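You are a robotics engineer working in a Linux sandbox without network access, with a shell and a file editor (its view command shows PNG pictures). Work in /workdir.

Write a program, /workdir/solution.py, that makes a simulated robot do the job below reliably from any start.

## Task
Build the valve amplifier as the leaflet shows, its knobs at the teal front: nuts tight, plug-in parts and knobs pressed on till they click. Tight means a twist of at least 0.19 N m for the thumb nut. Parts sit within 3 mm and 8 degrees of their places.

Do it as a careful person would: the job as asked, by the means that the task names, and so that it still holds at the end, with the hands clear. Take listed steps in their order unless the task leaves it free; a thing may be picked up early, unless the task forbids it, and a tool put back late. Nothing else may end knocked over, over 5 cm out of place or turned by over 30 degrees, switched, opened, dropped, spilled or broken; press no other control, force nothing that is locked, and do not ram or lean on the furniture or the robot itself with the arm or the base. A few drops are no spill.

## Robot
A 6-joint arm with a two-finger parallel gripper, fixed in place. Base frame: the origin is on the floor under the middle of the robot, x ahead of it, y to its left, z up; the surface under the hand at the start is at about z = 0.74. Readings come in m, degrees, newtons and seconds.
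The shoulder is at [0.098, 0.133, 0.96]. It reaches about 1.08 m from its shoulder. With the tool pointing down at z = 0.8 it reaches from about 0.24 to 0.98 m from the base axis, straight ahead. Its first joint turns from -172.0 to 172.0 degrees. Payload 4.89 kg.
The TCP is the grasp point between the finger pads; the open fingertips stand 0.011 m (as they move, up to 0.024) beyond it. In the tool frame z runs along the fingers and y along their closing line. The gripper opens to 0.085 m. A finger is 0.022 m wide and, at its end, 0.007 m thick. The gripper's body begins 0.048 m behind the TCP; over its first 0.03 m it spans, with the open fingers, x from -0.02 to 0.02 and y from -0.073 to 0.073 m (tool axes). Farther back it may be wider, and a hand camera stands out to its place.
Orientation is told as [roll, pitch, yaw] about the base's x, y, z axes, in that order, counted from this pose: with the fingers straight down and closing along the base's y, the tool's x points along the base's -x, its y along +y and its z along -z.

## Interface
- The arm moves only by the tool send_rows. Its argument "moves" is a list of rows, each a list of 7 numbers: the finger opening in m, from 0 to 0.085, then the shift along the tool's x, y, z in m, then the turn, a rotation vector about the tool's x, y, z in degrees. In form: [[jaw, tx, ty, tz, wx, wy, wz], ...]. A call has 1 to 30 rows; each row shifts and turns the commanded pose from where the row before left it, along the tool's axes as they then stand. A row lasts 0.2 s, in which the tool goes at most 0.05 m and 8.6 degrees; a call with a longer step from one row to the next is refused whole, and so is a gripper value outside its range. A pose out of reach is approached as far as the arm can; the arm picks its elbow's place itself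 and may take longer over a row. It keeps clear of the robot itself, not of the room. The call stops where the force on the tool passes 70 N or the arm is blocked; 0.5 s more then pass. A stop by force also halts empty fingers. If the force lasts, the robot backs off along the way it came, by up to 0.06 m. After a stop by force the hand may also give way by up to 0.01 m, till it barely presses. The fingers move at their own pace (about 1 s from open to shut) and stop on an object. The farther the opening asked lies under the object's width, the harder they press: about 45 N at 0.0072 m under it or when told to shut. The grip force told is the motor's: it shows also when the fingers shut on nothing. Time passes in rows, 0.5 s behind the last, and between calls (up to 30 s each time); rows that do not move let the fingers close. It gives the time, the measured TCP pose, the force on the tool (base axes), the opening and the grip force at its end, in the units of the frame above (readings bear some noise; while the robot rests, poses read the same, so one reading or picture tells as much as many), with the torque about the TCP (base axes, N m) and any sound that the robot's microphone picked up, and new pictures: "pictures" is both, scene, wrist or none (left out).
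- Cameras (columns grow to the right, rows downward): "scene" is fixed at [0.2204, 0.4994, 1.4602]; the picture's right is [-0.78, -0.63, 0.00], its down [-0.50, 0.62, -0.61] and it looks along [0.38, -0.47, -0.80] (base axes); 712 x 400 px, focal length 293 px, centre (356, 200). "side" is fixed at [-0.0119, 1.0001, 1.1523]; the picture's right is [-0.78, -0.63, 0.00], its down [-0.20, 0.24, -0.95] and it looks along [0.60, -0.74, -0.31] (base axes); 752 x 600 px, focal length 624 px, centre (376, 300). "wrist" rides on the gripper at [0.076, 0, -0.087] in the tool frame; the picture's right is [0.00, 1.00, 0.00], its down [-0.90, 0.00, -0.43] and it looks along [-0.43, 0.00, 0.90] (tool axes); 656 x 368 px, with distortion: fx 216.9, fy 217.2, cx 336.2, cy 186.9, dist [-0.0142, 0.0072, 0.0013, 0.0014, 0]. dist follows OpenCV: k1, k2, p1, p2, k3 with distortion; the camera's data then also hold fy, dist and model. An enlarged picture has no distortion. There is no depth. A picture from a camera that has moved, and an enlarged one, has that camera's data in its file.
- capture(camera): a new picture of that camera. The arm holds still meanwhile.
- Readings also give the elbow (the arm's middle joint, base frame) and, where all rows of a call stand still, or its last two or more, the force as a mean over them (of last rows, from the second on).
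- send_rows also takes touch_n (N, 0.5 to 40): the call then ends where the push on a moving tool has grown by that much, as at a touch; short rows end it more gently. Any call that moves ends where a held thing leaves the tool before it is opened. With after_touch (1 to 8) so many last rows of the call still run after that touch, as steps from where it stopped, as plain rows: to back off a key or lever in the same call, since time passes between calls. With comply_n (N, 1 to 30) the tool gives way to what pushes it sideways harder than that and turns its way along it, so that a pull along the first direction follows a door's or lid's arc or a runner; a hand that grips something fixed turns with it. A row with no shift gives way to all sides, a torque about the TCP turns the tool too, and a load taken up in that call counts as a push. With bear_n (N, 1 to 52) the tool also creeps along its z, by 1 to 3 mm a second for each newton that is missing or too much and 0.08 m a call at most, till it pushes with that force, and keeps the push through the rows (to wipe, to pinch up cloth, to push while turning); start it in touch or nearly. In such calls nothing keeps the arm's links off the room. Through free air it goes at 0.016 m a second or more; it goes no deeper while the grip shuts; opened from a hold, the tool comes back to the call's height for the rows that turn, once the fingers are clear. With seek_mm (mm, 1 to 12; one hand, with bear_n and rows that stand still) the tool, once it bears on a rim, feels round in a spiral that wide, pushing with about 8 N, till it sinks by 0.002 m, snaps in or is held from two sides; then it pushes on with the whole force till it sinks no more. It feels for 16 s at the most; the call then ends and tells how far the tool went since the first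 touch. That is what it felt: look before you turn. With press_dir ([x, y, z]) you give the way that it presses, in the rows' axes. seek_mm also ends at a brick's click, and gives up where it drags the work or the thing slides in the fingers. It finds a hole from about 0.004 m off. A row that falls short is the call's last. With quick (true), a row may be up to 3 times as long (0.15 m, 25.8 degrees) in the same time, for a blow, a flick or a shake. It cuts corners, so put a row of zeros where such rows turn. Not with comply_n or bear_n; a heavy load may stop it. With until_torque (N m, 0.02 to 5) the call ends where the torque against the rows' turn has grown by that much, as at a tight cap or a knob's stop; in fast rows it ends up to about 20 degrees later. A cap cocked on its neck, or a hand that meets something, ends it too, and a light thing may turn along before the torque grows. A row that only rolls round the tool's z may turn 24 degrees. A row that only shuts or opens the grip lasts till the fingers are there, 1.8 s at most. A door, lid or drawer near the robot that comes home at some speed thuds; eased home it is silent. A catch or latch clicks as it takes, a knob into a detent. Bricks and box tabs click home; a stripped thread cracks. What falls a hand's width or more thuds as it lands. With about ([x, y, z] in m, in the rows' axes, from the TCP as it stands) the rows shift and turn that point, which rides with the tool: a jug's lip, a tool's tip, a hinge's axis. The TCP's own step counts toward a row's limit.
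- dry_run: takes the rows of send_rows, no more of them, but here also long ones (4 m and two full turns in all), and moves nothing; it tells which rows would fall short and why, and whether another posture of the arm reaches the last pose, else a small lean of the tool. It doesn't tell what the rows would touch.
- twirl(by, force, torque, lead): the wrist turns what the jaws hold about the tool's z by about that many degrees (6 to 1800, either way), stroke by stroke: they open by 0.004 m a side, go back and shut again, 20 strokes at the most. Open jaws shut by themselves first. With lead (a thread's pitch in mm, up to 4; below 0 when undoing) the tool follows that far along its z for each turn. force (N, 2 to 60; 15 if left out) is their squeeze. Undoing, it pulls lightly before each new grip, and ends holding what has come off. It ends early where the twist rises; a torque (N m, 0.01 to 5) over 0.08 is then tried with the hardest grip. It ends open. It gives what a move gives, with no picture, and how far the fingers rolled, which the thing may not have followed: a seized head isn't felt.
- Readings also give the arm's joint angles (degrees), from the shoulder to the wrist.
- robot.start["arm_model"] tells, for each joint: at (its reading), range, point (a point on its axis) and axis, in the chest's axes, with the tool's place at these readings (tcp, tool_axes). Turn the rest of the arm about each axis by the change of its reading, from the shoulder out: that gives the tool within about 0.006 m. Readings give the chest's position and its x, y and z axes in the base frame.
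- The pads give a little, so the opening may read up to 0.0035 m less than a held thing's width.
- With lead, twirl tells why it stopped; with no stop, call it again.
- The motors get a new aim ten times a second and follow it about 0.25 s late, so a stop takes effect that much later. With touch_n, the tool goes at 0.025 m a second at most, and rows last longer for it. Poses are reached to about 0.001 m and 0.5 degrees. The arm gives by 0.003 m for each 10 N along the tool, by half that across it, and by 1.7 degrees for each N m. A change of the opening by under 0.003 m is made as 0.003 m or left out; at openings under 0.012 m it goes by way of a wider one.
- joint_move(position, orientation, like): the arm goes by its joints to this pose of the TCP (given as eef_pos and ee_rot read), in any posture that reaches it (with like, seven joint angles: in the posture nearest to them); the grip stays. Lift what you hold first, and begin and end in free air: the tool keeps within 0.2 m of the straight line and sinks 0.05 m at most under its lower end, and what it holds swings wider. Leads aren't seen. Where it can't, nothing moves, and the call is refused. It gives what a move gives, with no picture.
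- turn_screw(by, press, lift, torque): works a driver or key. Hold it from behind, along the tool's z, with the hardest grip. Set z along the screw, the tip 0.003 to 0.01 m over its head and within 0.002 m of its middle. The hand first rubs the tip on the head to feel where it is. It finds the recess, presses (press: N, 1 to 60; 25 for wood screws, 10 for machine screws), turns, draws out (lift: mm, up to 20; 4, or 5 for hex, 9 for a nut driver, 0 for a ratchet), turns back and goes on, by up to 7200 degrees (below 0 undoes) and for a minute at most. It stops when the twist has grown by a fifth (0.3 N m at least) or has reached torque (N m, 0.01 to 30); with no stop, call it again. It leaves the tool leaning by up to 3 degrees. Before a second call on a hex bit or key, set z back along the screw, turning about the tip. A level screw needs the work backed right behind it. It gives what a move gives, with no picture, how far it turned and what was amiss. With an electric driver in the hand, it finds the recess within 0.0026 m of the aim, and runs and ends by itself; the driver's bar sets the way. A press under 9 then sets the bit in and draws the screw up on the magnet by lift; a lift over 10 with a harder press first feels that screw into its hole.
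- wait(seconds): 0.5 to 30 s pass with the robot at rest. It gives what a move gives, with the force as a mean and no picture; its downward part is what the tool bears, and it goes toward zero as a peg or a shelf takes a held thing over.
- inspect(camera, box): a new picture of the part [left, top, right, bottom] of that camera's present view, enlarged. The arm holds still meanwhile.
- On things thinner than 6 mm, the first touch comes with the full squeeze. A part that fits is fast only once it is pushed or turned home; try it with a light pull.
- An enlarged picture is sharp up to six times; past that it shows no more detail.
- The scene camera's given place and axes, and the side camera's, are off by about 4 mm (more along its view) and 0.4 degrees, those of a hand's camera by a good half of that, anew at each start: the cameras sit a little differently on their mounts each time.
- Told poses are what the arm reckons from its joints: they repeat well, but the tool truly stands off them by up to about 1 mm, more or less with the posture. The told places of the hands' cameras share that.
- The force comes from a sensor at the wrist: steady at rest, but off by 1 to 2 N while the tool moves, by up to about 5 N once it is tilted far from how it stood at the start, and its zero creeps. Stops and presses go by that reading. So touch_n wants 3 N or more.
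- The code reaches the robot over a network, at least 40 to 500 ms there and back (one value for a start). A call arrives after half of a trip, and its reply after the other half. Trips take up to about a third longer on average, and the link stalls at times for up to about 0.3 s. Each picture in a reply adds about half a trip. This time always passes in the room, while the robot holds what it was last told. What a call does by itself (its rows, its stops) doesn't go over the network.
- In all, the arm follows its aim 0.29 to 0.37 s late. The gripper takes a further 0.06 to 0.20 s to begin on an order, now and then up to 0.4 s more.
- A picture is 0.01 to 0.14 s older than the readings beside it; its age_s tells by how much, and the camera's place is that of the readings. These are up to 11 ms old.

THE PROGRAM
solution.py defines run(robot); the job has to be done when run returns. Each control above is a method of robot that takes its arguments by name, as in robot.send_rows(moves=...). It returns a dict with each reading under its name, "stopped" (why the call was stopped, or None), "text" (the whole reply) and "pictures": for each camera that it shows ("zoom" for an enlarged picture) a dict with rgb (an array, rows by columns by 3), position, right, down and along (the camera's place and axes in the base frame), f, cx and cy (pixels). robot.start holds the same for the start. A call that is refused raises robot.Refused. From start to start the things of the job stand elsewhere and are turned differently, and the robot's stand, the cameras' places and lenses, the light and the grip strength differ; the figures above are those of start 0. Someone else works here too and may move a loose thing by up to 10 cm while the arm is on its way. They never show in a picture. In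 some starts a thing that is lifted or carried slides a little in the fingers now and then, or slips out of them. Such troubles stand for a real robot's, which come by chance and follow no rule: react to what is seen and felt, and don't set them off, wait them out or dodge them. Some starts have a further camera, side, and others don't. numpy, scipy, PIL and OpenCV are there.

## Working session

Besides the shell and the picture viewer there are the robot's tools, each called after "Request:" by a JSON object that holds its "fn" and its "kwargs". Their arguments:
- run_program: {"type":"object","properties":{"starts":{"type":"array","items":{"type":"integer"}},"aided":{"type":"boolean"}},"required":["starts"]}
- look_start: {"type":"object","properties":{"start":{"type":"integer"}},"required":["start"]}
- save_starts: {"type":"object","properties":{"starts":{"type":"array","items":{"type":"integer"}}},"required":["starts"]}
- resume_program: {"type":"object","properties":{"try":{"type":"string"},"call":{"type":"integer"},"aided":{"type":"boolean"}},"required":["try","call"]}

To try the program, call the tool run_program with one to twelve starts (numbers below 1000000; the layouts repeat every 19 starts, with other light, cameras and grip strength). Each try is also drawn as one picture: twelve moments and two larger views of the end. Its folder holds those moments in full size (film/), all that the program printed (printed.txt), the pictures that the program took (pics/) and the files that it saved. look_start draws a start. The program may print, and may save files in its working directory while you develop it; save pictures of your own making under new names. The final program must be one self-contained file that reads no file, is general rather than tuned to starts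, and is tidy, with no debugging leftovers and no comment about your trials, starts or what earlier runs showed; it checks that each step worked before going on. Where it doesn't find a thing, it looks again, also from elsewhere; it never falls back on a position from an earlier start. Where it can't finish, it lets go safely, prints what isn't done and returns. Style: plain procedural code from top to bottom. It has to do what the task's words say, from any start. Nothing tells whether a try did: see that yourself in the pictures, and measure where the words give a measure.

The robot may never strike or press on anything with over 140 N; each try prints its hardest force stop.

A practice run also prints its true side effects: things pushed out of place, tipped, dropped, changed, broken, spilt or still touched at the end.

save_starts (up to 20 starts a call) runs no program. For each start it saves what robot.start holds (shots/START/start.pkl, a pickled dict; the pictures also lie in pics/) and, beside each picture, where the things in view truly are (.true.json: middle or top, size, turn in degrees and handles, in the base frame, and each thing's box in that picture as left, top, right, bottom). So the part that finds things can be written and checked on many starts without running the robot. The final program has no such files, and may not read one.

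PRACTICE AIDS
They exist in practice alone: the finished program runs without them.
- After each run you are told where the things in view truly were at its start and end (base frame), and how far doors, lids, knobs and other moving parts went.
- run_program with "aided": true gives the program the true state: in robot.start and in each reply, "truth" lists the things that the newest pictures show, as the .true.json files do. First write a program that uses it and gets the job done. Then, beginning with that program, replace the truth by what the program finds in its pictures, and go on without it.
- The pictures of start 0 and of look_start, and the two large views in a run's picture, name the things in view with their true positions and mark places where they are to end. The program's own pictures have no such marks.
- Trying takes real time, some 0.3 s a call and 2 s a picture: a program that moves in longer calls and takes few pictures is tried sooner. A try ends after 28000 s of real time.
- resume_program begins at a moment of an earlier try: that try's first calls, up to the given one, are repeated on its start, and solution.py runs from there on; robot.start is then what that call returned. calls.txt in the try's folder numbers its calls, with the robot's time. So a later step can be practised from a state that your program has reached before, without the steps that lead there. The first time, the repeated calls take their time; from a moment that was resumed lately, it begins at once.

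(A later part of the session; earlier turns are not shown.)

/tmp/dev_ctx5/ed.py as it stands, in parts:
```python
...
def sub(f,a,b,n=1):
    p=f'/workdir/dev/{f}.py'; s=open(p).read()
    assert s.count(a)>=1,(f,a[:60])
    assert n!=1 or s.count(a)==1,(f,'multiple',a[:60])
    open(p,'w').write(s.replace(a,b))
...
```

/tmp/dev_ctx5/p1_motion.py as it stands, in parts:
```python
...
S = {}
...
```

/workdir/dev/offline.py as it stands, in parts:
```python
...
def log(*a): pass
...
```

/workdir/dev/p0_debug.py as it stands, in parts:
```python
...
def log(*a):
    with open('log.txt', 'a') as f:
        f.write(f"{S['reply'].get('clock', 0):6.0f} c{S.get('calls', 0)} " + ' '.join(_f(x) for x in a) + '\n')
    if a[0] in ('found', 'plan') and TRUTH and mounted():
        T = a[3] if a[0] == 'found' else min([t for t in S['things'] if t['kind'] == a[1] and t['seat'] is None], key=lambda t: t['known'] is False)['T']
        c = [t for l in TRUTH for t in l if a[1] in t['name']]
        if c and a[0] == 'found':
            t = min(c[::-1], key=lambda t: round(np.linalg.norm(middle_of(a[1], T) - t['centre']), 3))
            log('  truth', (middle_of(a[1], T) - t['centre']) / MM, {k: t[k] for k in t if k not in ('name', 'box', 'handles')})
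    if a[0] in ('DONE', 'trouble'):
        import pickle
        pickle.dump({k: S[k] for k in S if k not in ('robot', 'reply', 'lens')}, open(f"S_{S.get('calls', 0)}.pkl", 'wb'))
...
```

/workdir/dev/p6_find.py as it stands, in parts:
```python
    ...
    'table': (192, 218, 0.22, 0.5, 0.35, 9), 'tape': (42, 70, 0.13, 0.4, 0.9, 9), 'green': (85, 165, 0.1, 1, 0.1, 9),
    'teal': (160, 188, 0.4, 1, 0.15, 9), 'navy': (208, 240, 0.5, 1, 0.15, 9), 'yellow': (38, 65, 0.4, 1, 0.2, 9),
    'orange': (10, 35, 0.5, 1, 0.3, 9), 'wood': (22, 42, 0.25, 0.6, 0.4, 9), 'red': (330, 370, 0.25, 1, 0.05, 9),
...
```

```bash
cd /workdir; sed -n 1,270p dev/p7_job.py
```

```text
# ---------------------------------------------------------------- taking stock

def mounted():
    """The chassis and all that is on it."""
    return [thing for thing in S['things'] if thing['seat'] is not None]


def top_deck():
    """The uppermost of chassis, board and plate in the assembly."""
    return max((thing for thing in mounted() if thing['kind'] in BIG), key=lambda thing: thing['seat'][2, 3])


def on_assembly(thing):
    place = apply(inv(S['chassis']), middle_of(thing['kind'], thing['T'])) if mounted() else np.ones(3)
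    return np.all(np.abs(place[:2]) < SOLID['chassis'][0, 5:])


def place_assembly(deck, T):
    """Take the deck's pose as the whole assembly's."""
    S['chassis'] = T @ inv(deck['seat'])
    for thing in mounted():
        thing['T'] = S['chassis'] @ thing['seat']


def locate_kit():
    """The middle of the kit, from the fixed camera and wide pictures of the hand's camera."""
    start, outward = S['robot'].start, heading(S['tool'][:3, 3] - S['shoulder'])
    views = [make_view(start['pictures']['scene'], False)]
    for turn in (0, -35, 35):
        place = apply(yawed((*S['shoulder'][:2], S['table']), outward + turn), (0.62, 0, 0.41))
        if way := sweep(S['aim'], hand_pose(place, outward + turn, 15)):
            views.append(make_view(move(way, pictures='wrist')['pictures']['wrist'], True))
        options = [candidates(kind, UPRIGHT, views, place, 1.0, S['table'] + 12 * MM, 4) for kind in BIG]
        groups = []
        for group in itertools.product(*options):
            places = np.array([T[:3, 3] for _, T in group])
            gaps = [np.linalg.norm(a - b) for a, b in itertools.combinations(places, 2)]
            if min(gaps) > 0.1 and max(gaps) < 0.7:
                groups.append((sum(match for match, _ in group), places.mean(0)))
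        merit, centre = max(groups, key=lambda group: group[0], default=(0, place))
        if merit > 1.25:
            break
    log('kit', merit, centre)
    return np.r_[centre[:2], S['table']]


def take_tiles(places):
    """Pictures from high above, one for each bearing and radius."""
    views = []
    for bearing, radius in places:
        lean, ahead = (20, 0.2) if radius > 0.85 else (0, 0.06)
        eye = apply(yawed((*S['shoulder'][:2], S['table']), bearing), (radius - ahead, 0, 0.41))
        T = hand_pose((0, 0, 0), bearing, lean)
        way = route(S['aim'], at(T, eye - (T @ S['mount'])[:3, 3]))
        if way:
            move(way, OPEN)
            rows, columns = S['lens']['rgb'].shape[:2]
            corners = np.array([0.26 * columns, 0.055 * rows, 0.76 * columns, 0.555 * rows])
            views.append(make_view(S['robot'].inspect(camera='wrist', box=corners.astype(int).tolist())['pictures']['zoom'], True))
    return views


def look_all_over():
    """Pictures from high above of the whole workplace, each time from other places."""
    bearing, shift = heading(S['centre'] - S['shoulder']), (0, 0.35, -0.35)[S['surveys'] % 3]
    rings = ((0.38, 1), (0.58, 1.5), (0.78, 1.5), (0.98, 1))
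    S['surveys'] += 1
    return take_tiles([(bearing + np.degrees((step + shift) * 0.3 / radius), radius)
                       for k, (radius, span) in enumerate(rings) for step in np.arange(-span, span + 0.1)[::(-1) ** k]])


def survey():
    """Look over the whole workplace and note anew where everything is."""
    if not mounted():
        S['centre'] = locate_kit()
    centre, views = S['centre'], look_all_over()
    S['things'], S['lost'] = mounted(), {}
    if mounted():
        find_assembly(views, 0.3)
    search([*BIG, 'holder'], views, centre, 0.6)
    big = [thing for thing in S['things'] if thing['kind'] in BIG]
    if not mounted() and big:
        centre = S['centre'] = np.r_[np.mean([thing['T'][:2, 3] for thing in big], 0), S['table']]
        for thing in big:
            slack = (5, 5, 0, 0, 0, 3) if thing['kind'] == 'chassis' else (5, 5, 4, 3, 3, 3)
            thing['T'] = fit(SHAPE[thing['kind']], thing['T'], showing(views, thing['T'][:3, 3], 6), slack, calibrate=True)[0]
        S['rests'] = [(SOLID['rest'], yawed((*thing['T'][:2, 3], S['table']), heading(thing['T'][:3, 0])))
                      for thing in big if thing['T'][2, 3] > S['table'] + 6 * MM]
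    S['clutter'] = find_leaflet(views, centre)
    search(COUNT, views, centre, 0.6, 3 if mounted() else 1)
    search(COUNT, views, centre, 0.6)
    map_table(views, centre)


def find_assembly(views, half):
    deck = top_deck()
    floor = lowest(SOLID[deck['kind']], deck['T'])
    found = likely_poses(deck['kind'], [UPRIGHT], views, deck['T'][:3, 3], half, floor, [])
    log('assembly', [item[0] for item in found[:3]])
    if found and found[0][0] > 0.65:
        T = found[0][2]
        place_assembly(deck, yawed((*T[:2, 3], deck['T'][2, 3]), heading(T[:3, 0])))


def look_around(point):
    """Pictures from high above of what lies within some 0.2 m of a point."""
    bearing, radius = heading(point - S['shoulder']), np.linalg.norm((point - S['shoulder'])[:2])
    return take_tiles([(bearing + np.degrees(side / radius), np.clip(radius + out, 0.36, 1.0))
                       for side, out in ((-0.1, -0.08), (0.1, -0.08), (0.1, 0.08), (-0.1, 0.08))])


def study_assembly():
    """Measure the assembly from all sides; this also tells where the camera truly sits on the hand."""
    deck = top_deck()
    kind = deck['kind']
    views = views_of(deck, ((-150, -10), (-80, 10), (0, -20), (0, 15), (80, 10), (150, -10)), 0.21)
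    T = settle(kind, deck['T'], views, 5 * MM, standing(deck), kind == 'chassis')[0]
    before = S['twist'], S['certainty']
    for reach in (3 * MM, 1.5 * MM):
        S['certainty'] = np.linalg.inv(np.linalg.inv(before[1]) + np.diag(np.repeat([0.5, 0.1], 3) ** 2))
        T, score = fit(SHAPE[kind], T, views, (5, 5, 3, 0.3, 0.3, 3), reach, standing(deck), calibrate=True)
    log('study', kind, score, T, S['twist'], [mark_seen(kind, F, views) for F in flips(kind, T)])
    if score < 0.5:
        S['twist'], S['certainty'] = before
        find_assembly(look_around(T[:3, 3]), 0.25)
        raise Trouble('the assembly is not where it was')
    place_assembly(deck, yawed(T[:3, 3], heading(T[:3, 0])))
    S['table'], S['studied'] = S['chassis'][2, 3], kind


def find_again(kind):
    """Look for a part that has gone: round where it was, and if that fails or has failed before, all over the table."""
    point = S['lost'].pop(kind)
    if kind == 'valve':
        S['things'] = [thing for thing in S['things'] if thing['seat'] is not None or thing['kind'] not in ('holder', 'valve')
                       or np.linalg.norm((thing['T'][:3, 3] - point)[:2]) > 0.1]
    views = look_around(point)
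    if S['misled'] == 0:
        search(['holder'], views, point, 0.3)
        search([kind], views, point, 0.3)
    if missing(kind):
        views += look_all_over()
        search(['holder'], views, S['centre'], 0.6)
        search([kind], views, S['centre'], 0.6)


def loose(kind):
    """The parts of this kind that are still to be used, the best to begin with first; they are looked for if none is known."""
    known = lambda: [thing for thing in S['things'] if thing['kind'] == kind and thing['seat'] is None]
    if kind in S['lost']:
        find_again(kind)
    if not known():
        survey()
    if not known():
        raise Trouble(f'no {kind} is to be seen')
    return sorted(known(), key=lambda thing: (not on_assembly(thing), not upright(thing['T']),
                                              np.linalg.norm(thing['T'][:3, 3] - S['tool'][:3, 3])))


# ---------------------------------------------------------------- telling which way round a part is

def confirm(thing, views, either_way=False):
    """Correct a loose part's pose from close views; it is trouble if the part isn't there."""
    kind, T, others = thing['kind'], thing['T'], standing(thing)
    if kind == 'valve' and T[2, 2] > 0.99999:
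        T, score = fit(SHAPE[kind], T, views, (2, 2, 0, 0, 0, 0), 3 * MM, others)
    else:
        T, score = settle(kind, T, views, 4 * MM, others, either_way, close=True)
    if score < 0.65 and len(views) > 1 and paint_seen(kind, T, views, others) > 0.5:
        U, better = settle_askew(kind, T, views, others)
        log('askew', score, better, U)
        T, score = (U, better) if better > score + 0.08 else (T, score)
    paint = paint_seen(kind, T, views, others)
    log('confirm', kind, score, paint, (middle_of(kind, T) - middle_of(kind, thing['T'])) / MM, T[:3, 2])
    snap(kind, views[0], [(SHAPE[kind], T)], others)
    if score < 0.45 or (score < 0.7 and paint < 0.4):
        S['misled'] += not thing['known']
        forget(thing)
        raise Trouble(f'the {kind} is not where it was')
    thing['T'] = T


def ink(kind, T, view):
    """The share of a part's top face that is print, and whether its heavier line, the first, lies towards the back."""
    _, _, _, _, top, a, b = SOLID[kind][0]
    x, y = np.meshgrid(np.linspace(-0.72 * a, 0.72 * a, 70), np.linspace(-0.6 * b, 0.6 * b, 70))
    face = sample(view['smooth'], project(view, apply(T, np.stack([x, y, top + 0 * x], -1)))[0])[..., :2].mean(2)
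    paper = cv2.GaussianBlur(cv2.morphologyEx(face, cv2.MORPH_CLOSE, np.ones((15, 15))), (0, 0), 3)
    dark = np.clip((1 - face / paper - 0.04) / 0.08, 0, 1) + 1e-9
    snap_face(face)
    log('ink', dark.mean(), np.average((y - np.average(y, weights=dark)) ** 3, weights=dark) * 1e9, np.average(y, weights=dark) / MM)
    return dark.mean(), np.average((y - np.average(y, weights=dark)) ** 3, weights=dark) < 0


def find_printed_face(thing):
    """The relay's pose with its printed face as the top; where no print shows, the likeliest face that can't be seen."""
    point, unseen = middle_of('relay', thing['T']), []
    options = flips('relay', thing['T'])
    easiest = lambda T: -2 * T[2, 2] - T[:3, 2] @ unit(S['shoulder'] - point)
    for T in sorted(options[::2], key=easiest) + sorted(options[1::2], key=easiest):
        poses = [viewpoint(point, heading(-T[:3, 2]) + off, lean, height, slant) for off in (0, -25, 25) for height in (0.15, 0.19)
                 for lean, slant in ((0, 45), (-15, 50), (20, 20), (45, 0))]
        if T[2, 2] > 0.7:
            view = views_of(thing, [(0, 0)], 0.17)[0]
        elif T[2, 2] > -0.7 and go_to_see(point, poses, standing(thing)):
            view = look_at(thing, 5 * MM)
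        else:
            unseen.append(T)
            continue
        T, score = settle('relay', T, [view], 2 * MM, standing(thing), either_way=False)
        log('relay face', score)
        snap('relayface', view, [(SHAPE['relay'], T)])
        if score > 0.4 and ink('relay', T, view)[0] > 0.03:
            return T
    if not unseen:
        forget(thing)
        raise Trouble('no print shows on the relay')
    return unseen[0]


def identify(thing):
    """Look closely at a part to tell its top and its front."""
    kind = thing['kind']
    plain = kind in ('capacitor', *BLOCKS) and S['doubt'] == 0
    views = views_of(thing, [(0, 0)] if plain else [(-60, 10), (60, 10)], 0.22 if kind in BIG else 0.17)
    confirm(thing, views, either_way=True)
    if kind == 'relay' and not (upright(thing['T']) and ink(kind, thing['T'], views[0])[0] > 0.03):
        thing['T'] = find_printed_face(thing)
        views = views_of(thing, [(0, 0)], 0.17) if upright(thing['T']) else views
    if kind in ('relay', 'transformer') and upright(thing['T']):
        thing['T'] = thing['T'] @ yawed((0, 0, 0), 0 if ink(kind, thing['T'], views[0])[1] else 180)
    thing['known'] = True


# ---------------------------------------------------------------- handling

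def seen_in_hand(start, slack, swings=(0,)):
    """The held part's pose in the tool frame as the camera sees it, its score, and the score of the pose started from."""
    thing = S['held']
    shape, thing['T'] = SHAPE[thing['kind']], S['tool'] @ start
    view = look_at(thing, 8 * MM)
    pads = yawed(apply(view['tool'], (0, 0, 0.012)), heading(view['tool'][:3, 1]) - 90)
    fits = [fit(shape, pads @ pose(turn=(0, swing, 0)) @ inv(pads) @ view['tool'] @ start, [view], slack, pivot=pads) for swing in swings]
    T, score = fits[np.argmax([score - 0.005 * abs(swing) for (_, score), swing in zip(fits, swings)])]
    snap('hand', view, [(shape, T)])
    return inv(view['tool']) @ T, score, fit(shape, view['tool'] @ start, [view], np.zeros(6), 0)[1]


def check_grip():
    """See whether the part has slid in the fingers, and allow for it."""
    kind = S['held']['kind']
    leaning = S['tool'][2, 2] > -0.98
    slack = (3, 1, 3, 2, 4, 2) if kind in BIG else (1.5 if leaning else 0.5, 0.3, 4, 0.3, 3, 0.3)
    seen, score, unmoved = seen_in_hand(S['seen'], slack, (0, -5, 5, -10, 10))
    log('grip', kind, score, unmoved, (middle_of(kind, seen) - middle_of(kind, S['seen'])) / MM, turn_of(seen @ inv(S['seen'])))
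    if score > 0.45 and (kind in BIG or score > unmoved + 0.15):
        S['grip'] = seen if kind in BIG else seen @ inv(S['seen']) @ S['grip']
        S['seen'] = seen
    S['held']['T'] = S['tool'] @ S['grip']


def drawn_back(hand, distance):
    """A hand's pose moved upwards as steeply as the plane of its pads allows."""
    return at(hand, hand[:3, 3] + distance * unit(UP - hand[2, 1] * hand[:3, 1]))


def pick(thing, G, width):
    """Grip a part as planned. Gives False if it lay elsewhere than the plan took it to."""
```

```bash
cd /workdir; sed -n 271,540p dev/p7_job.py; cat /tmp/t7.py; cat dev/inject.py dev/build.py
```

```text
    kind, planned = thing['kind'], thing['T']
    travel(drawn_back(planned @ G, 0.06), OPEN)
    confirm(thing, [look_at(thing)])
    grasp, opening = thing['T'] @ G, width + spare()[0]
    if np.linalg.norm((grasp - planned @ G)[:3, 3]) > 6 * MM or room(grasp, opening, standing(thing)) < spare()[1] - 1.5 * MM:
        return False
    move(between(S['aim'], drawn_back(grasp, 0.04)) + [drawn_back(grasp, 0.04)] * 3, opening)
    if move(between(S['aim'], grasp), touch_n=6)['stopped'] and S['tool'][2, 3] > grasp[2, 3] + 2 * MM:
        forget(thing)
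        raise Trouble(f'the fingers met something on the way to the {kind}')
    reply = send([S['aim']], 0)
    log('shut', kind, reply['width'] / MM, width / MM, reply['grip_force'], reply['contact_force'])
    if not width - 4 * MM < reply['width'] < width + 2.5 * MM:
        send([S['aim']], opening)
        forget(thing)
        raise Trouble(f'the fingers did not close on the {kind}')
    miss = inv(grasp) @ S['tool']
    S['held'], S['width'], S['grip'] = thing, reply['width'], inv(G @ pose(miss[:3, 3] * (1, 0, 1), turn_of(miss) * (0, 1, 0)))
    S['picked'] = thing['T'], S['grip']
    S['seen'], score, _ = seen_in_hand(S['grip'], (3, 1.5, 3, 1.5, 3, 1.5))
    log('held', score, (middle_of(kind, S['seen']) - middle_of(kind, S['grip'])) / MM, turn_of(S['seen'] @ inv(S['grip'])))
    return True


def lift(height):
    """Rise; a small part that stands is drawn along its own axis, for it may stand in a hole."""
    T = S['tool'] @ S['grip'] if S['held'] and S['held']['kind'] not in BIG else np.eye(4)
    move(between(S['aim'], at(S['aim'], S['aim'][:3, 3] + height * (T[:3, 2] if upright(T) else UP)), 0.01))


def height_above(goal):
    return (middle_of(S['held']['kind'], S['tool'] @ S['grip']) - middle_of(S['held']['kind'], goal))[2]


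def lower(goal, force=5):
    """Lower the held part straight down till it touches. Gives its height above the goal."""
    move(between(S['aim'], raised(S['aim'], -max(0, height_above(goal)) - 8 * MM), 2 * MM), touch_n=force)
    log('lower', height_above(goal) / MM, S['reply']['contact_force'], S['reply']['stopped'] is not None)
    return height_above(goal)


def press(goal, force, **options):
    """Push the held part down with a force. Gives its height above the goal."""
    move([S['aim']] * 5, bear_n=force, press_dir=(-S['aim'][2, :3]).tolist(), **options)
    log('press', force, options, inv(goal) @ S['tool'] @ S['grip'], S['reply']['contact_force'], S['clicked'], S['reply']['stopped'])
    return height_above(goal)


def release(by):
    """Open the fingers and rise."""
    thing, S['held'] = S['held'], None
    thing['T'] = S['tool'] @ S['grip']
    send([S['aim']], S['width'] + by)
    move(between(S['aim'], raised(S['aim'], 0.06), 0.02))


def set_down(goal):
    """Put the held part on the table."""
    thing = S['held']
    travel(raised(goal, 0.018) @ inv(S['grip']))
    if lower(goal, 4) > 9 * MM:
        S['clutter'].append((SOLID[thing['kind']], goal))
        raise Trouble('the place on the table is taken')
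    release(16 * MM)
    thing['T'], thing['known'] = at(goal, (*thing['T'][:2, 3], goal[2, 3])), False


def park():
    """Put the held part down the way up that it was found: where it came from, or else on the bare table."""
    thing, (origin, S['grip']) = S['held'], S['picked']
    goals = [goal for goal, _ in sorted(free_poses(thing, squared_up(origin), S['tool'][:3, 3]), key=lambda item: item[1])]
    awkward = thing['kind'] == 'valve' or gap(SOLID[thing['kind']], origin, [(SOLID[t['kind']], t['T']) for t in mounted()]) < 5 * MM
    for goal in goals + [origin] if awkward or S['doubt'] > 2 else [origin]:
        hand = goal @ inv(S['grip'])
        if goal is origin or room(hand, S['width'] + 16 * MM, standing(thing)) > MM and solve_arm(raised(hand, 0.09)):
            return set_down(goal)


def check_assembly(seat, hover):
    """With a part in the hand, see where the assembly now is; a large part is held aside for that."""
    deck, thing = top_deck(), S['held']
    if thing['kind'] in BIG:
        points = apply(deck['T'], outline(SOLID[deck['kind']].tobytes())[0][::4])
        options = [raised(hover @ pose((x, y, 0)), z) for x in (0, -0.06, 0.06) for y in (-0.17, -0.12, 0.12, 0.17) for z in (0.03, 0.08)]
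        options = [T for T in options if room(T, S['width'], standing(thing)) > 0.01 and gap(SOLID[thing['kind']], T @ S['grip'], standing(thing)) > 0.01]
        lens = dict(S['lens'], centre=np.array([S['lens']['cx'], S['lens']['cy']]), on_hand=True, opening=S['width'])
        sight = lambda T: in_sight(dict(lens, told=T @ S['mount'], tool=T), points, [(SOLID[thing['kind']], T @ S['grip'])]).mean()
        hover = max(options, key=sight, default=hover)
    travel(hover)
    thing['T'] = S['tool'] @ S['grip']
    view = look_at(deck)
    T, score = fit(SHAPE[deck['kind']], deck['T'], [view], (3, 3, 0, 0, 0, 2), others=standing(deck))
    shift = np.linalg.norm((T @ inv(deck['seat']) @ seat - S['chassis'] @ seat)[:3, 3])
    log('deck', score, inv(deck['T']) @ T)
    snap('deck', view, [(SHAPE[deck['kind']], T)], standing(deck))
    if score < 0.5 or shift > 3 * MM:
        S['studied'] = None
        raise Trouble('the assembly has moved')
    if thing['kind'] not in BIG:
        place_assembly(deck, T)


def tighten(nut, goal):
    """Start a nut on its thread with one long turn, then run it down. The hand is set right after every few strokes."""
    wrist = S['reply']['joint angles'][-1]
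    turned = lambda angle: S['aim'] @ S['grip'] @ yawed((0, 0, 0), -angle) @ inv(S['grip'])
    hand = at(turned(-wrist), (*(S['aim'] @ S['grip'])[:2, 3], (goal @ inv(S['grip']))[2, 3] + 1.5 * MM))
    move([turned(angle) for angle in np.arange(0, max(1, 165 - wrist), 8)], bear_n=4)
    log('started', height_above(goal) / MM, S['reply']['contact_force'], S['reply']['stopped'])
    S['held'], stop, tight = None, None, False
    for _ in range(12):
        send([S['aim']], S['width'] + 9 * MM)
        move(between(S['aim'], hand, 2 * MM), touch_n=8)
        if 'torque' in str(stop):
            view = look(middle_of('nut', goal), 0.025)
            T, score = fit(SHAPE['nut'], goal, [view], (0.3, 0.3, 5, 1, 1, 0))
            log('nut', score, inv(goal) @ T)
            snap('nut', view, [(SHAPE['nut'], T)])
            tight = score > 0.45 and T[2, 3] < goal[2, 3] + 2 * MM
        if tight:
            break
        reply = note(S['robot'].twirl(by=450, force=15, torque=NUT_TORQUE, lead=0.9))
        S['aim'], S['jaw'], stop = S['tool'], reply['width'], reply['stopped']
        log('twirl', reply.get('fingers rolled'), stop, inv(hand) @ S['tool'], reply['width'] / MM)
        if reply['width'] < S['width']:
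            break
    send([S['aim']], S['width'] + 9 * MM)
    move(between(S['aim'], raised(S['aim'], 0.06), 0.02))
    if not tight:
        nut['T'] = goal
        forget(nut)
        raise Trouble('the nut did not run down tight')


def push_home(kind, goal):
    """Lower the held part and work it down for as long as it gets deeper. Gives True once it is home."""
    entry, before, S['clicked'] = FITS[kind][1] * MM, np.inf, False
    for _ in range(4):
        height = lower(goal)
        if kind in CLICKING and not S['clicked']:
            height = press(goal, 10)
        if height < entry or S['clicked'] or height > before - 0.7 * MM:
            break
        before = height
        press(goal, 10, seek_mm=4)
    for force in (36, 45) if kind in CLICKING and height < entry else ():
        if not S['clicked']:
            press(goal, force)
    return S['clicked'] if kind in CLICKING else height < entry


def on_seat(kind, goal):
    """Whether the held part stands on its seat already."""
    T = inv(goal) @ S['tool'] @ S['grip']
    return np.hypot(*T[:2, 3]) < 3 * MM and T[2, 2] > 0.99 and (kind in ROUND or T[0, 0] > 0.99)


def insert(thing, seat):
    """Bring the held part over its seat and put it home."""
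    kind, hover, goal = thing['kind'], FITS[thing['kind']][0] * MM, S['chassis'] @ seat
    if kind == 'nut' and (arm := solve_arm(goal @ inv(S['grip']))):
        seat = seat @ yawed((0, 0, 0), arm[0][5] + 160)
    home = on_seat(kind, goal) and push_home(kind, goal)
    for _ in range(2):
        if not home:
            lift(0.04)
            check_assembly(seat, raised(S['chassis'] @ seat, hover) @ inv(S['grip']))
            goal = S['chassis'] @ seat
            travel(raised(goal, hover) @ inv(S['grip']))
            check_grip()
            move(between(S['aim'], raised(goal, hover - 5 * MM) @ inv(S['grip'])))
            home = push_home(kind, goal)
    if not home:
        raise Trouble(f'the {kind} does not go home')
    if kind in CLICKING:
        move([S['aim']] * 3, bear_n=2)
    if kind == 'nut':
        tighten(thing, goal)
    else:
        release(12 * MM if kind in BIG else 6 * MM)
    thing['seat'], thing['T'] = seat, S['chassis'] @ seat


# ---------------------------------------------------------------- the job

def advance(kind):
    """Do the next thing that brings a part of this kind to its seat. Gives True once it is there."""
    if not mounted():
        chassis = loose('chassis')[0]
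        chassis['seat'], S['chassis'] = np.eye(4), chassis['T']
    if S['studied'] is None or S['studied'] == 'chassis' != top_deck()['kind']:
        study_assembly()
    things = loose(kind)
    for S['cramped'], thing in itertools.product((False, True), things):
        if not thing['known']:
            identify(thing)
        if choice := next_move(thing, S['chassis'] @ S['seat']):
            break
    else:
        forget(things[0])
        raise Trouble(f'the {kind} cannot be gripped where it lies')
    G, width, goal, direct = choice
    log('plan', kind, direct, G, goal)
    if not pick(thing, G, width):
        return False
    if direct:
        insert(thing, inv(S['chassis']) @ goal)
    else:
        lift(0.04)
        set_down(goal)
    return direct


def back_off():
    """Get the hand clear and empty after trouble."""
    lift(np.clip(0.13 - lowest(hand_shape(OPEN), S['aim']), 0, 0.07))
    if S['held']:
        park()


def install(kind, seat):
    """Do one step of the leaflet, starting anew after trouble. Gives True once it is done."""
    S['kind'], S['seat'], S['doubt'], S['misled'], troubled = kind, seat, 0, 0, False
    for _ in range(24):
        try:
            if troubled:
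                back_off()
            troubled = False
            if advance(kind):
                return True
        except (Trouble, S['robot'].Refused) as trouble:
            print(f'{kind}: {trouble}')
            log('trouble', trouble)
            S['doubt'], troubled = S['doubt'] + 1, True
            if S['doubt'] > 11:
                break
    return False


def withdraw():
    """Put down whatever is still in the hand and take the hand clear."""
    if S['held']:
        drop = lowest(SOLID[S['held']['kind']], S['tool'] @ S['grip'])
        send(between(S['aim'], raised(S['aim'], -drop - 5 * MM), 0.01), touch_n=5)
        send([S['aim']], S['width'] + 16 * MM)
    send(between(S['aim'], raised(S['aim'], 0.1)))


def run(robot):
    S.clear()
    S.update(robot=robot, things=[], clutter=[], rests=[], lost={}, refuted=[], held=None, jaw=OPEN, table=0.74, centre=None,
             tint=np.array([85.0, 115.0, 140.0]), twist=np.eye(4), certainty=np.diag(np.repeat([2, 0.4], 3) ** -2.0),
             looks=1, surveys=0, studied=None, dice=np.random.default_rng(0))
    learn_arm(robot.start)
    note(robot.start)
    steps = list(STEPS)
    while steps and install(steps[0][0], pose(np.array(steps[0][1:]) * MM)):
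        log('DONE', steps[0][0])
        steps.pop(0)
    withdraw()
    print('Not done: ' + ', '.join(step[0] for step in steps) if steps else 'The amplifier is built.')
exec(open('/workdir/dev/rv.py').read())
ims=[]
for r in sorted(glob.glob('/workdir/runs/031*')+glob.glob('/workdir/runs/022*')):
    if not glob.glob(r+'/S_*') or not os.path.exists(r+'/calls.txt'): continue
    run=os.path.basename(r);L=open(r+'/log.txt').read().splitlines()
    st=[l for l in L if 'study chassis' in l]
    if not st or not [l for l in L if 'found' in l]: continue
    S.clear();load_state(run,0);end=int(st[0].split()[1][1:]);a=[int(l.split()[1][1:]) for l in L if 'found' in l][0]
    views=[load_view(run,int(l.split()[0])) for l in open(r+'/calls.txt') if 'inspect' in l and a<int(l.split()[0])<=end]
    T=S['chassis'];out=[]
    for F in flips('chassis',T):
        pts=apply(F,edges(MARKS['chassis'][1],MM)[0]);H=[]
        for v in views:
            coloured(v,'teal');p=pts[in_sight(v,pts,[(SHAPE['chassis'] - np.array([0, 0, 0, -1, 1, 1, 1]) * 0.8 * MM, F)])]
            if len(p): H.append(sample(v['hsv'],project(v,p)[0]))
        H=np.vstack(H);out.append(f"h{np.percentile(H[:,0],[10,50,90]).round()} s{np.percentile(H[:,1],[10,50,90]).round(2)} m{mark_seen('chassis',F,views):.2f} w{((H[:,0]>150)&(H[:,0]<196)&(H[:,1]>.4)).mean():.2f}")
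    print(run[-2:],*out)
    if run[-2:] in('58','61'): ims+=[cv2.resize(v['rgb'][::-1,::-1,::-1],(500,280)) for v in (views*2)[:6]]
cv2.imwrite('/tmp/m.png',np.vstack([np.hstack(ims[k:k+3]) for k in range(0,6,3)]))

# dev: drop things on purpose
_st = {'lift': None, 'left': None, 'rng': None, 'step': None}
RATE = {'board': 0.3, 'plate': 0.3}
def INJECT(robot, kw):
    if _st['rng'] is None:
        _st['rng'] = np.random.default_rng(int(abs(robot.start['pictures']['scene']['position'][0]) * 1e6) + int(robot.start['pictures']['scene']['rgb'][::9, ::9].sum()))
    rng = _st['rng']
    if S['held'] is not None and _st['lift'] is not S['picked']:
        _st['lift'] = S['picked']
        fresh = _st['step'] != (S['kind'], S['seat'].tobytes())
        _st['left'] = rng.uniform(0.05, 0.55) if fresh and rng.random() < RATE.get(S['kind'], 0.4) else None
    if S['held'] is None or _st['left'] is None or 'bear_n' in kw:
        return robot.send_rows(**kw)
    rows = kw['moves']
    for i, row in enumerate(rows):
        _st['left'] -= np.linalg.norm(row[1:4])
        if _st['left'] < 0:
            _st['left'], _st['step'] = None, (S['kind'], S['seat'].tobytes())
            more = (rows[i:i + 3] + [[0] * 7] * 3)[:3]
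            if i > 26:
                robot.send_rows(moves=rows[:i]); S['calls'] += 1; rows, i = rows[i:], 0
            r = robot.send_rows(**dict(kw, moves=rows[:i] + [[S['width'] + 0.008, *m[1:]] for m in more]))
            log('INJECTED', S['kind'], inv(S['chassis']) @ pose(np.array(r['eef_pos']) - (0, 0, 0.024)))
            return dict(r, stopped='the held thing left the tool')
    return robot.send_rows(**kw)
import sys,re
parts=['p1_motion','p2_shapes','p3_fit','p4_parts','p5_plan','p6_find','p7_job']
src=''.join(open(f'/workdir/dev/{p}.py').read() for p in parts)
if 'final' in sys.argv:
    src=''.join(l for l in src.splitlines(True) if not re.match(r'\s*(log|snap|snap_face)\(',l))
else:
    src+=open('/workdir/dev/p0_debug.py').read()
    if len(sys.argv)>1: src+=open(sys.argv[1]).read()
open('/workdir/solution.py','w').write(src)
compile(src,'solution','exec')
print(len(src.splitlines()),'lines')
```

```bash
cd /workdir; cat dev/ed.py; cat dev/rv.py; grep -n "certainty" dev/offline.py dev/resurvey.py dev/bench.py; python3 - <<'E'
exec(open('/workdir/dev/ed.py').read())
sub('p6_find',"'teal': (160, 188, 0.4, 1, 0.15, 9)","'teal': (155, 194, 0.2, 1, 0.15, 9)")
sub('p7_job',"certainty=np.diag(np.repeat([2, 0.4], 3) ** -2.0)","certainty=np.diag(np.array([1.5, 1.5, 4, 0.4, 0.4, 0.4]) ** -2.0)")
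E
python3 dev/build.py; python3 /tmp/t7.py
```

```text
import re
def sub(f,a,b,n=1):
    p=f'/workdir/dev/{f}.py'; s=open(p).read()
    assert s.count(a)>=1,(f,a[:60])
    assert n!=1 or s.count(a)==1,(f,'multiple',a[:60])
    open(p,'w').write(s.replace(a,b))
def subfn(f,name,new):
    p=f'/workdir/dev/{f}.py'; s=open(p).read()
    m=re.search(r'^def '+name+r'\(.*?(?=^\n\n(?:def |@|# ---|[A-Z_]+ = )|\Z)',s,re.S|re.M)
    assert m,name
    open(p,'w').write(s[:m.start()]+new.strip('\n')+'\n'+s[m.end():])
# dev: rebuild views from a run's pictures
import json,glob,pickle
exec(open('/workdir/dev/devlib.py').read())
exec(open('/workdir/dev/p7_job.py').read())
log=lambda *a:None
snap=lambda *a:None
snap_face=lambda *a:None
def load_state(run,call):
    fs=sorted(glob.glob(f'/workdir/runs/{run}/S_*.pkl'),key=lambda f:int(f.split('_')[-1][:-4]))
    fs=[f for f in fs if int(f.split('_')[-1][:-4])<=call] or fs[:1]
    S.update(pickle.load(open(fs[-1],'rb')))
def pic_of(run,call):
    calls=[int(l.split()[0]) for l in open(f'/workdir/runs/{run}/calls.txt') if 'inspect' in l]
    fs=sorted(glob.glob(f'/workdir/runs/{run}/pics/*_zoom.png'),key=lambda f:int(f.split('/')[-1].split('_')[0]))
    return fs[calls.index(call)]
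def load_view(run,call,opening=0.085):
    f=pic_of(run,call)
    j=json.load(open(f[:-3]+'json'))
    j['rgb']=cv2.imread(f)[...,::-1].copy()
    S['reply']={'width':opening}
    return make_view(j,True)
dev/offline.py:9:    S.clear();S.update(robot=R, things=[], clutter=[], rests=[], kind='board', lost={}, refuted=[], held=None, jaw=OPEN, table=0.74, tint=np.array([85.0, 115.0, 140.0]),twist=np.eye(4), certainty=np.diag(np.repeat([2, 0.4], 3) ** -2.0), looks=1, surveys=0, studied=None,dice=np.random.default_rng(0),doubt=0,cramped=False,misled=0)
dev/resurvey.py:11:    S.update(things=[],clutter=[],rests=[],lost={},refuted=[],twist=np.eye(4),certainty=np.diag(np.repeat([2, 0.4], 3) ** -2.0),table=.74,kind='board',tint=np.array([85.0, 115.0, 140.0]))
1716 lines
38 h[165. 170. 177.] s[0.21 0.33 0.43] m0.89 w0.30 h[205. 207. 209.] s[0.12 0.34 0.39] m0.00 w0.00
40 h[171. 181. 197.] s[0.13 0.37 0.48] m0.55 w0.35 h[204. 206. 207.] s[0.22 0.32 0.37] m0.00 w0.00
41 h[166. 172. 197.] s[0.23 0.35 0.46] m0.77 w0.27 h[205. 206. 208.] s[0.18 0.36 0.38] m0.00 w0.00
43 h[176. 183. 195.] s[0.19 0.37 0.49] m0.69 w0.41 h[205. 207. 210.] s[0.23 0.3  0.36] m0.00 w0.00
44 h[163. 170. 179.] s[0.23 0.36 0.41] m0.90 w0.19 h[204. 206. 208.] s[0.16 0.34 0.37] m0.00 w0.00
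45 h[169. 177. 195.] s[0.13 0.3  0.46] m0.60 w0.33 h[205. 207. 209.] s[0.15 0.28 0.34] m0.00 w0.00
47 h[170. 180. 194.] s[0.12 0.29 0.51] m0.60 w0.26 h[204. 206. 207.] s[0.17 0.25 0.3 ] m0.00 w0.00
58 h[169. 171. 180.] s[0.23 0.35 0.4 ] m0.94 w0.07 h[205. 206. 209.] s[0.14 0.35 0.38] m0.00 w0.00
61 h[173. 181. 196.] s[0.14 0.33 0.54] m0.65 w0.28 h[206. 208. 212.] s[0.14 0.22 0.31] m0.00 w0.00
63 h[169. 173. 180.] s[0.25 0.37 0.48] m0.96 w0.42 h[206. 208. 211.] s[0.17 0.34 0.38] m0.00 w0.00
68 h[167. 174. 187.] s[0.11 0.28 0.5 ] m0.62 w0.25 h[206. 208. 209.] s[0.15 0.26 0.34] m0.00 w0.00
69 h[170. 181. 195.] s[0.16 0.36 0.46] m0.69 w0.37 h[202. 205. 209.] s[0.15 0.27 0.34] m0.00 w0.00
70 h[163. 180. 195.] s[0.11 0.34 0.48] m0.57 w0.31 h[203. 207. 209.] s[0.17 0.26 0.33] m0.00 w0.00
71 h[162. 174. 193.] s[0.05 0.33 0.49] m0.53 w0.29 h[204. 205. 207.] s[0.18 0.28 0.34] m0.00 w0.00
72 h[172. 180. 194.] s[0.13 0.32 0.47] m0.64 w0.41 h[204. 207. 209.] s[0.17 0.27 0.34] m0.00 w0.00
73 h[172. 176. 188.] s[0.2  0.37 0.53] m0.85 w0.36 h[206. 207. 210.] s[0.13 0.23 0.35] m0.00 w0.00
74 h[170. 179. 197.] s[0.11 0.34 0.49] m0.57 w0.31 h[206. 208. 210.] s[0.16 0.27 0.34] m0.00 w0.00
75 h[165. 172. 195.] s[0.22 0.34 0.45] m0.76 w0.24 h[204. 207. 210.] s[0.12 0.33 0.37] m0.00 w0.00
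```

```bash
cd /workdir; sed -i 's/np.diag(np.repeat(\[2, 0.4\], 3) \*\* -2.0)/np.diag(np.array([1.5, 1.5, 4, 0.4, 0.4, 0.4]) ** -2.0)/' dev/offline.py dev/resurvey.py
python3 - <<'E'
exec(open('/workdir/dev/ed.py').read())
sub('p7_job',"        except (Trouble, S['robot'].Refused) as trouble:\n","        except Exception as trouble:\n")
sub('p0_debug',"    if a[0] in ('DONE', 'trouble'):\n","    if a[0] == 'trouble' and not isinstance(a[1], Trouble):\n        import traceback\n        log('EXC', traceback.format_exc())\n    if a[0] in ('DONE', 'trouble'):\n")
E
python3 dev/build.py; cat dev/b.sh; (python3 dev/offline.py s 0 > /tmp/o0.txt 2>&1 &  python3 dev/offline.py s 1 > /tmp/o1.txt 2>&1; wait); tail -n 12 /tmp/o0.txt /tmp/o1.txt | cut -c1-200
```

```text
1719 lines
export OMP_NUM_THREADS=1; P=$1; shift; (python3 /workdir/dev/bench.py "$P" 0 $@ > /tmp/b0 2>&1 & python3 /workdir/dev/bench.py "$P" 1 $@ > /tmp/b1 2>&1; wait); cat /tmp/b0 /tmp/b1 | sort -s -k3,3
==> /tmp/o0.txt <==
8 kit err 4 looks 1 things 22 leaf [array([ 27., -95.,  17.])] t 0 23
    [('reg', (0, np.float64(90.0), 0), np.float64(0.5)), ('rel', (0, np.float64(90.0), 0), np.float64(0.5)), ('tra', (0, 0, 0), np.float64(1.0))]
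10 kit err 2 looks 1 things 22 leaf [array([ 50., -88.,  17.])] t 0 22
    [('reg', (0, np.float64(90.0), 0), np.float64(0.6)), ('tra', (0, 0, 0), np.float64(1.1)), ('rel', (0, np.float64(90.0), 0), np.float64(1.4))]
12 kit err 2 looks 1 things 22 leaf [array([ 43., -92.,  17.])] t 0 22
    [('rel', (0, np.float64(90.0), 0), np.float64(0.2)), ('reg', (0, np.float64(90.0), 0), np.float64(1.0)), ('tra', (0, 0, 0), np.float64(0.4))]
14 kit err 4 looks 1 things 22 leaf [array([ 44., -97.,  16.])] t 0 20
    [('rel', (0, np.float64(90.0), 0), np.float64(1.1)), ('reg', (0, np.float64(90.0), 0), np.float64(1.3)), ('tra', (0, 0, 0), np.float64(0.2))]
16 kit err 2 looks 1 things 22 leaf [array([  38., -130.,   21.])] t 0 21
    [('rel', (0, np.float64(90.0), 0), np.float64(1.4)), ('reg', (0, np.float64(90.0), 0), np.float64(2.3)), ('tra', (0, 0, 0), np.float64(2.0))]
18 kit err 3 looks 1 things 22 leaf [array([ 36., -97.,  16.])] t 0 21
    [('rel', (0, np.float64(90.0), 0), np.float64(1.4)), ('reg', (0, np.float64(90.0), 0), np.float64(1.6)), ('tra', (0, 0, 0), np.float64(1.5))]

==> /tmp/o1.txt <==
7 kit err 3 looks 1 things 22 leaf [array([ 30., -89.,  12.])] t 0 25
    [('reg', (0, np.float64(90.0), 0), np.float64(6.7)), ('tra', (0, 0, 0), np.float64(5.1)), ('rel', (0, np.float64(90.0), 0), np.float64(4.3))]
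9 kit err 1 looks 1 things 22 leaf [array([ 11., -85.,  17.])] t 0 24
    [('rel', (0, np.float64(90.0), 0), np.float64(1.4)), ('reg', (0, np.float64(90.0), 0), np.float64(0.3)), ('tra', (0, 0, 0), np.float64(0.6))]
11 kit err 2 looks 1 things 22 leaf [array([ 48., -83.,  19.])] t 0 21
    [('reg', (0, np.float64(90.0), 0), np.float64(0.5)), ('tra', (0, 0, 0), np.float64(0.7)), ('rel', (0, np.float64(90.0), 0), np.float64(0.8))]
13 kit err 2 looks 1 things 22 leaf [array([  32., -101.,   17.])] t 0 21
    [('rel', (0, np.float64(90.0), 0), np.float64(1.0)), ('reg', (0, np.float64(90.0), 0), np.float64(1.2)), ('tra', (0, 0, 0), np.float64(1.3))]
15 kit err 1 looks 1 things 22 leaf [array([ 38., -81.,  15.])] t 0 21
    [('rel', (0, np.float64(90.0), 0), np.float64(0.9)), ('reg', (0, np.float64(90.0), 0), np.float64(0.6)), ('tra', (0, 0, 0), np.float64(1.2))]
17 kit err 4 looks 1 things 22 leaf [array([  44., -102.,   15.])] t 0 21
    [('rel', (0, np.float64(90.0), 0), np.float64(0.8)), ('reg', (0, np.float64(90.0), 0), np.float64(1.4)), ('tra', (0, 0, 0), np.float64(1.4))]
```

```bash
cd /workdir; python3 dev/build.py dev/inject.py
```

```text
1745 lines
```

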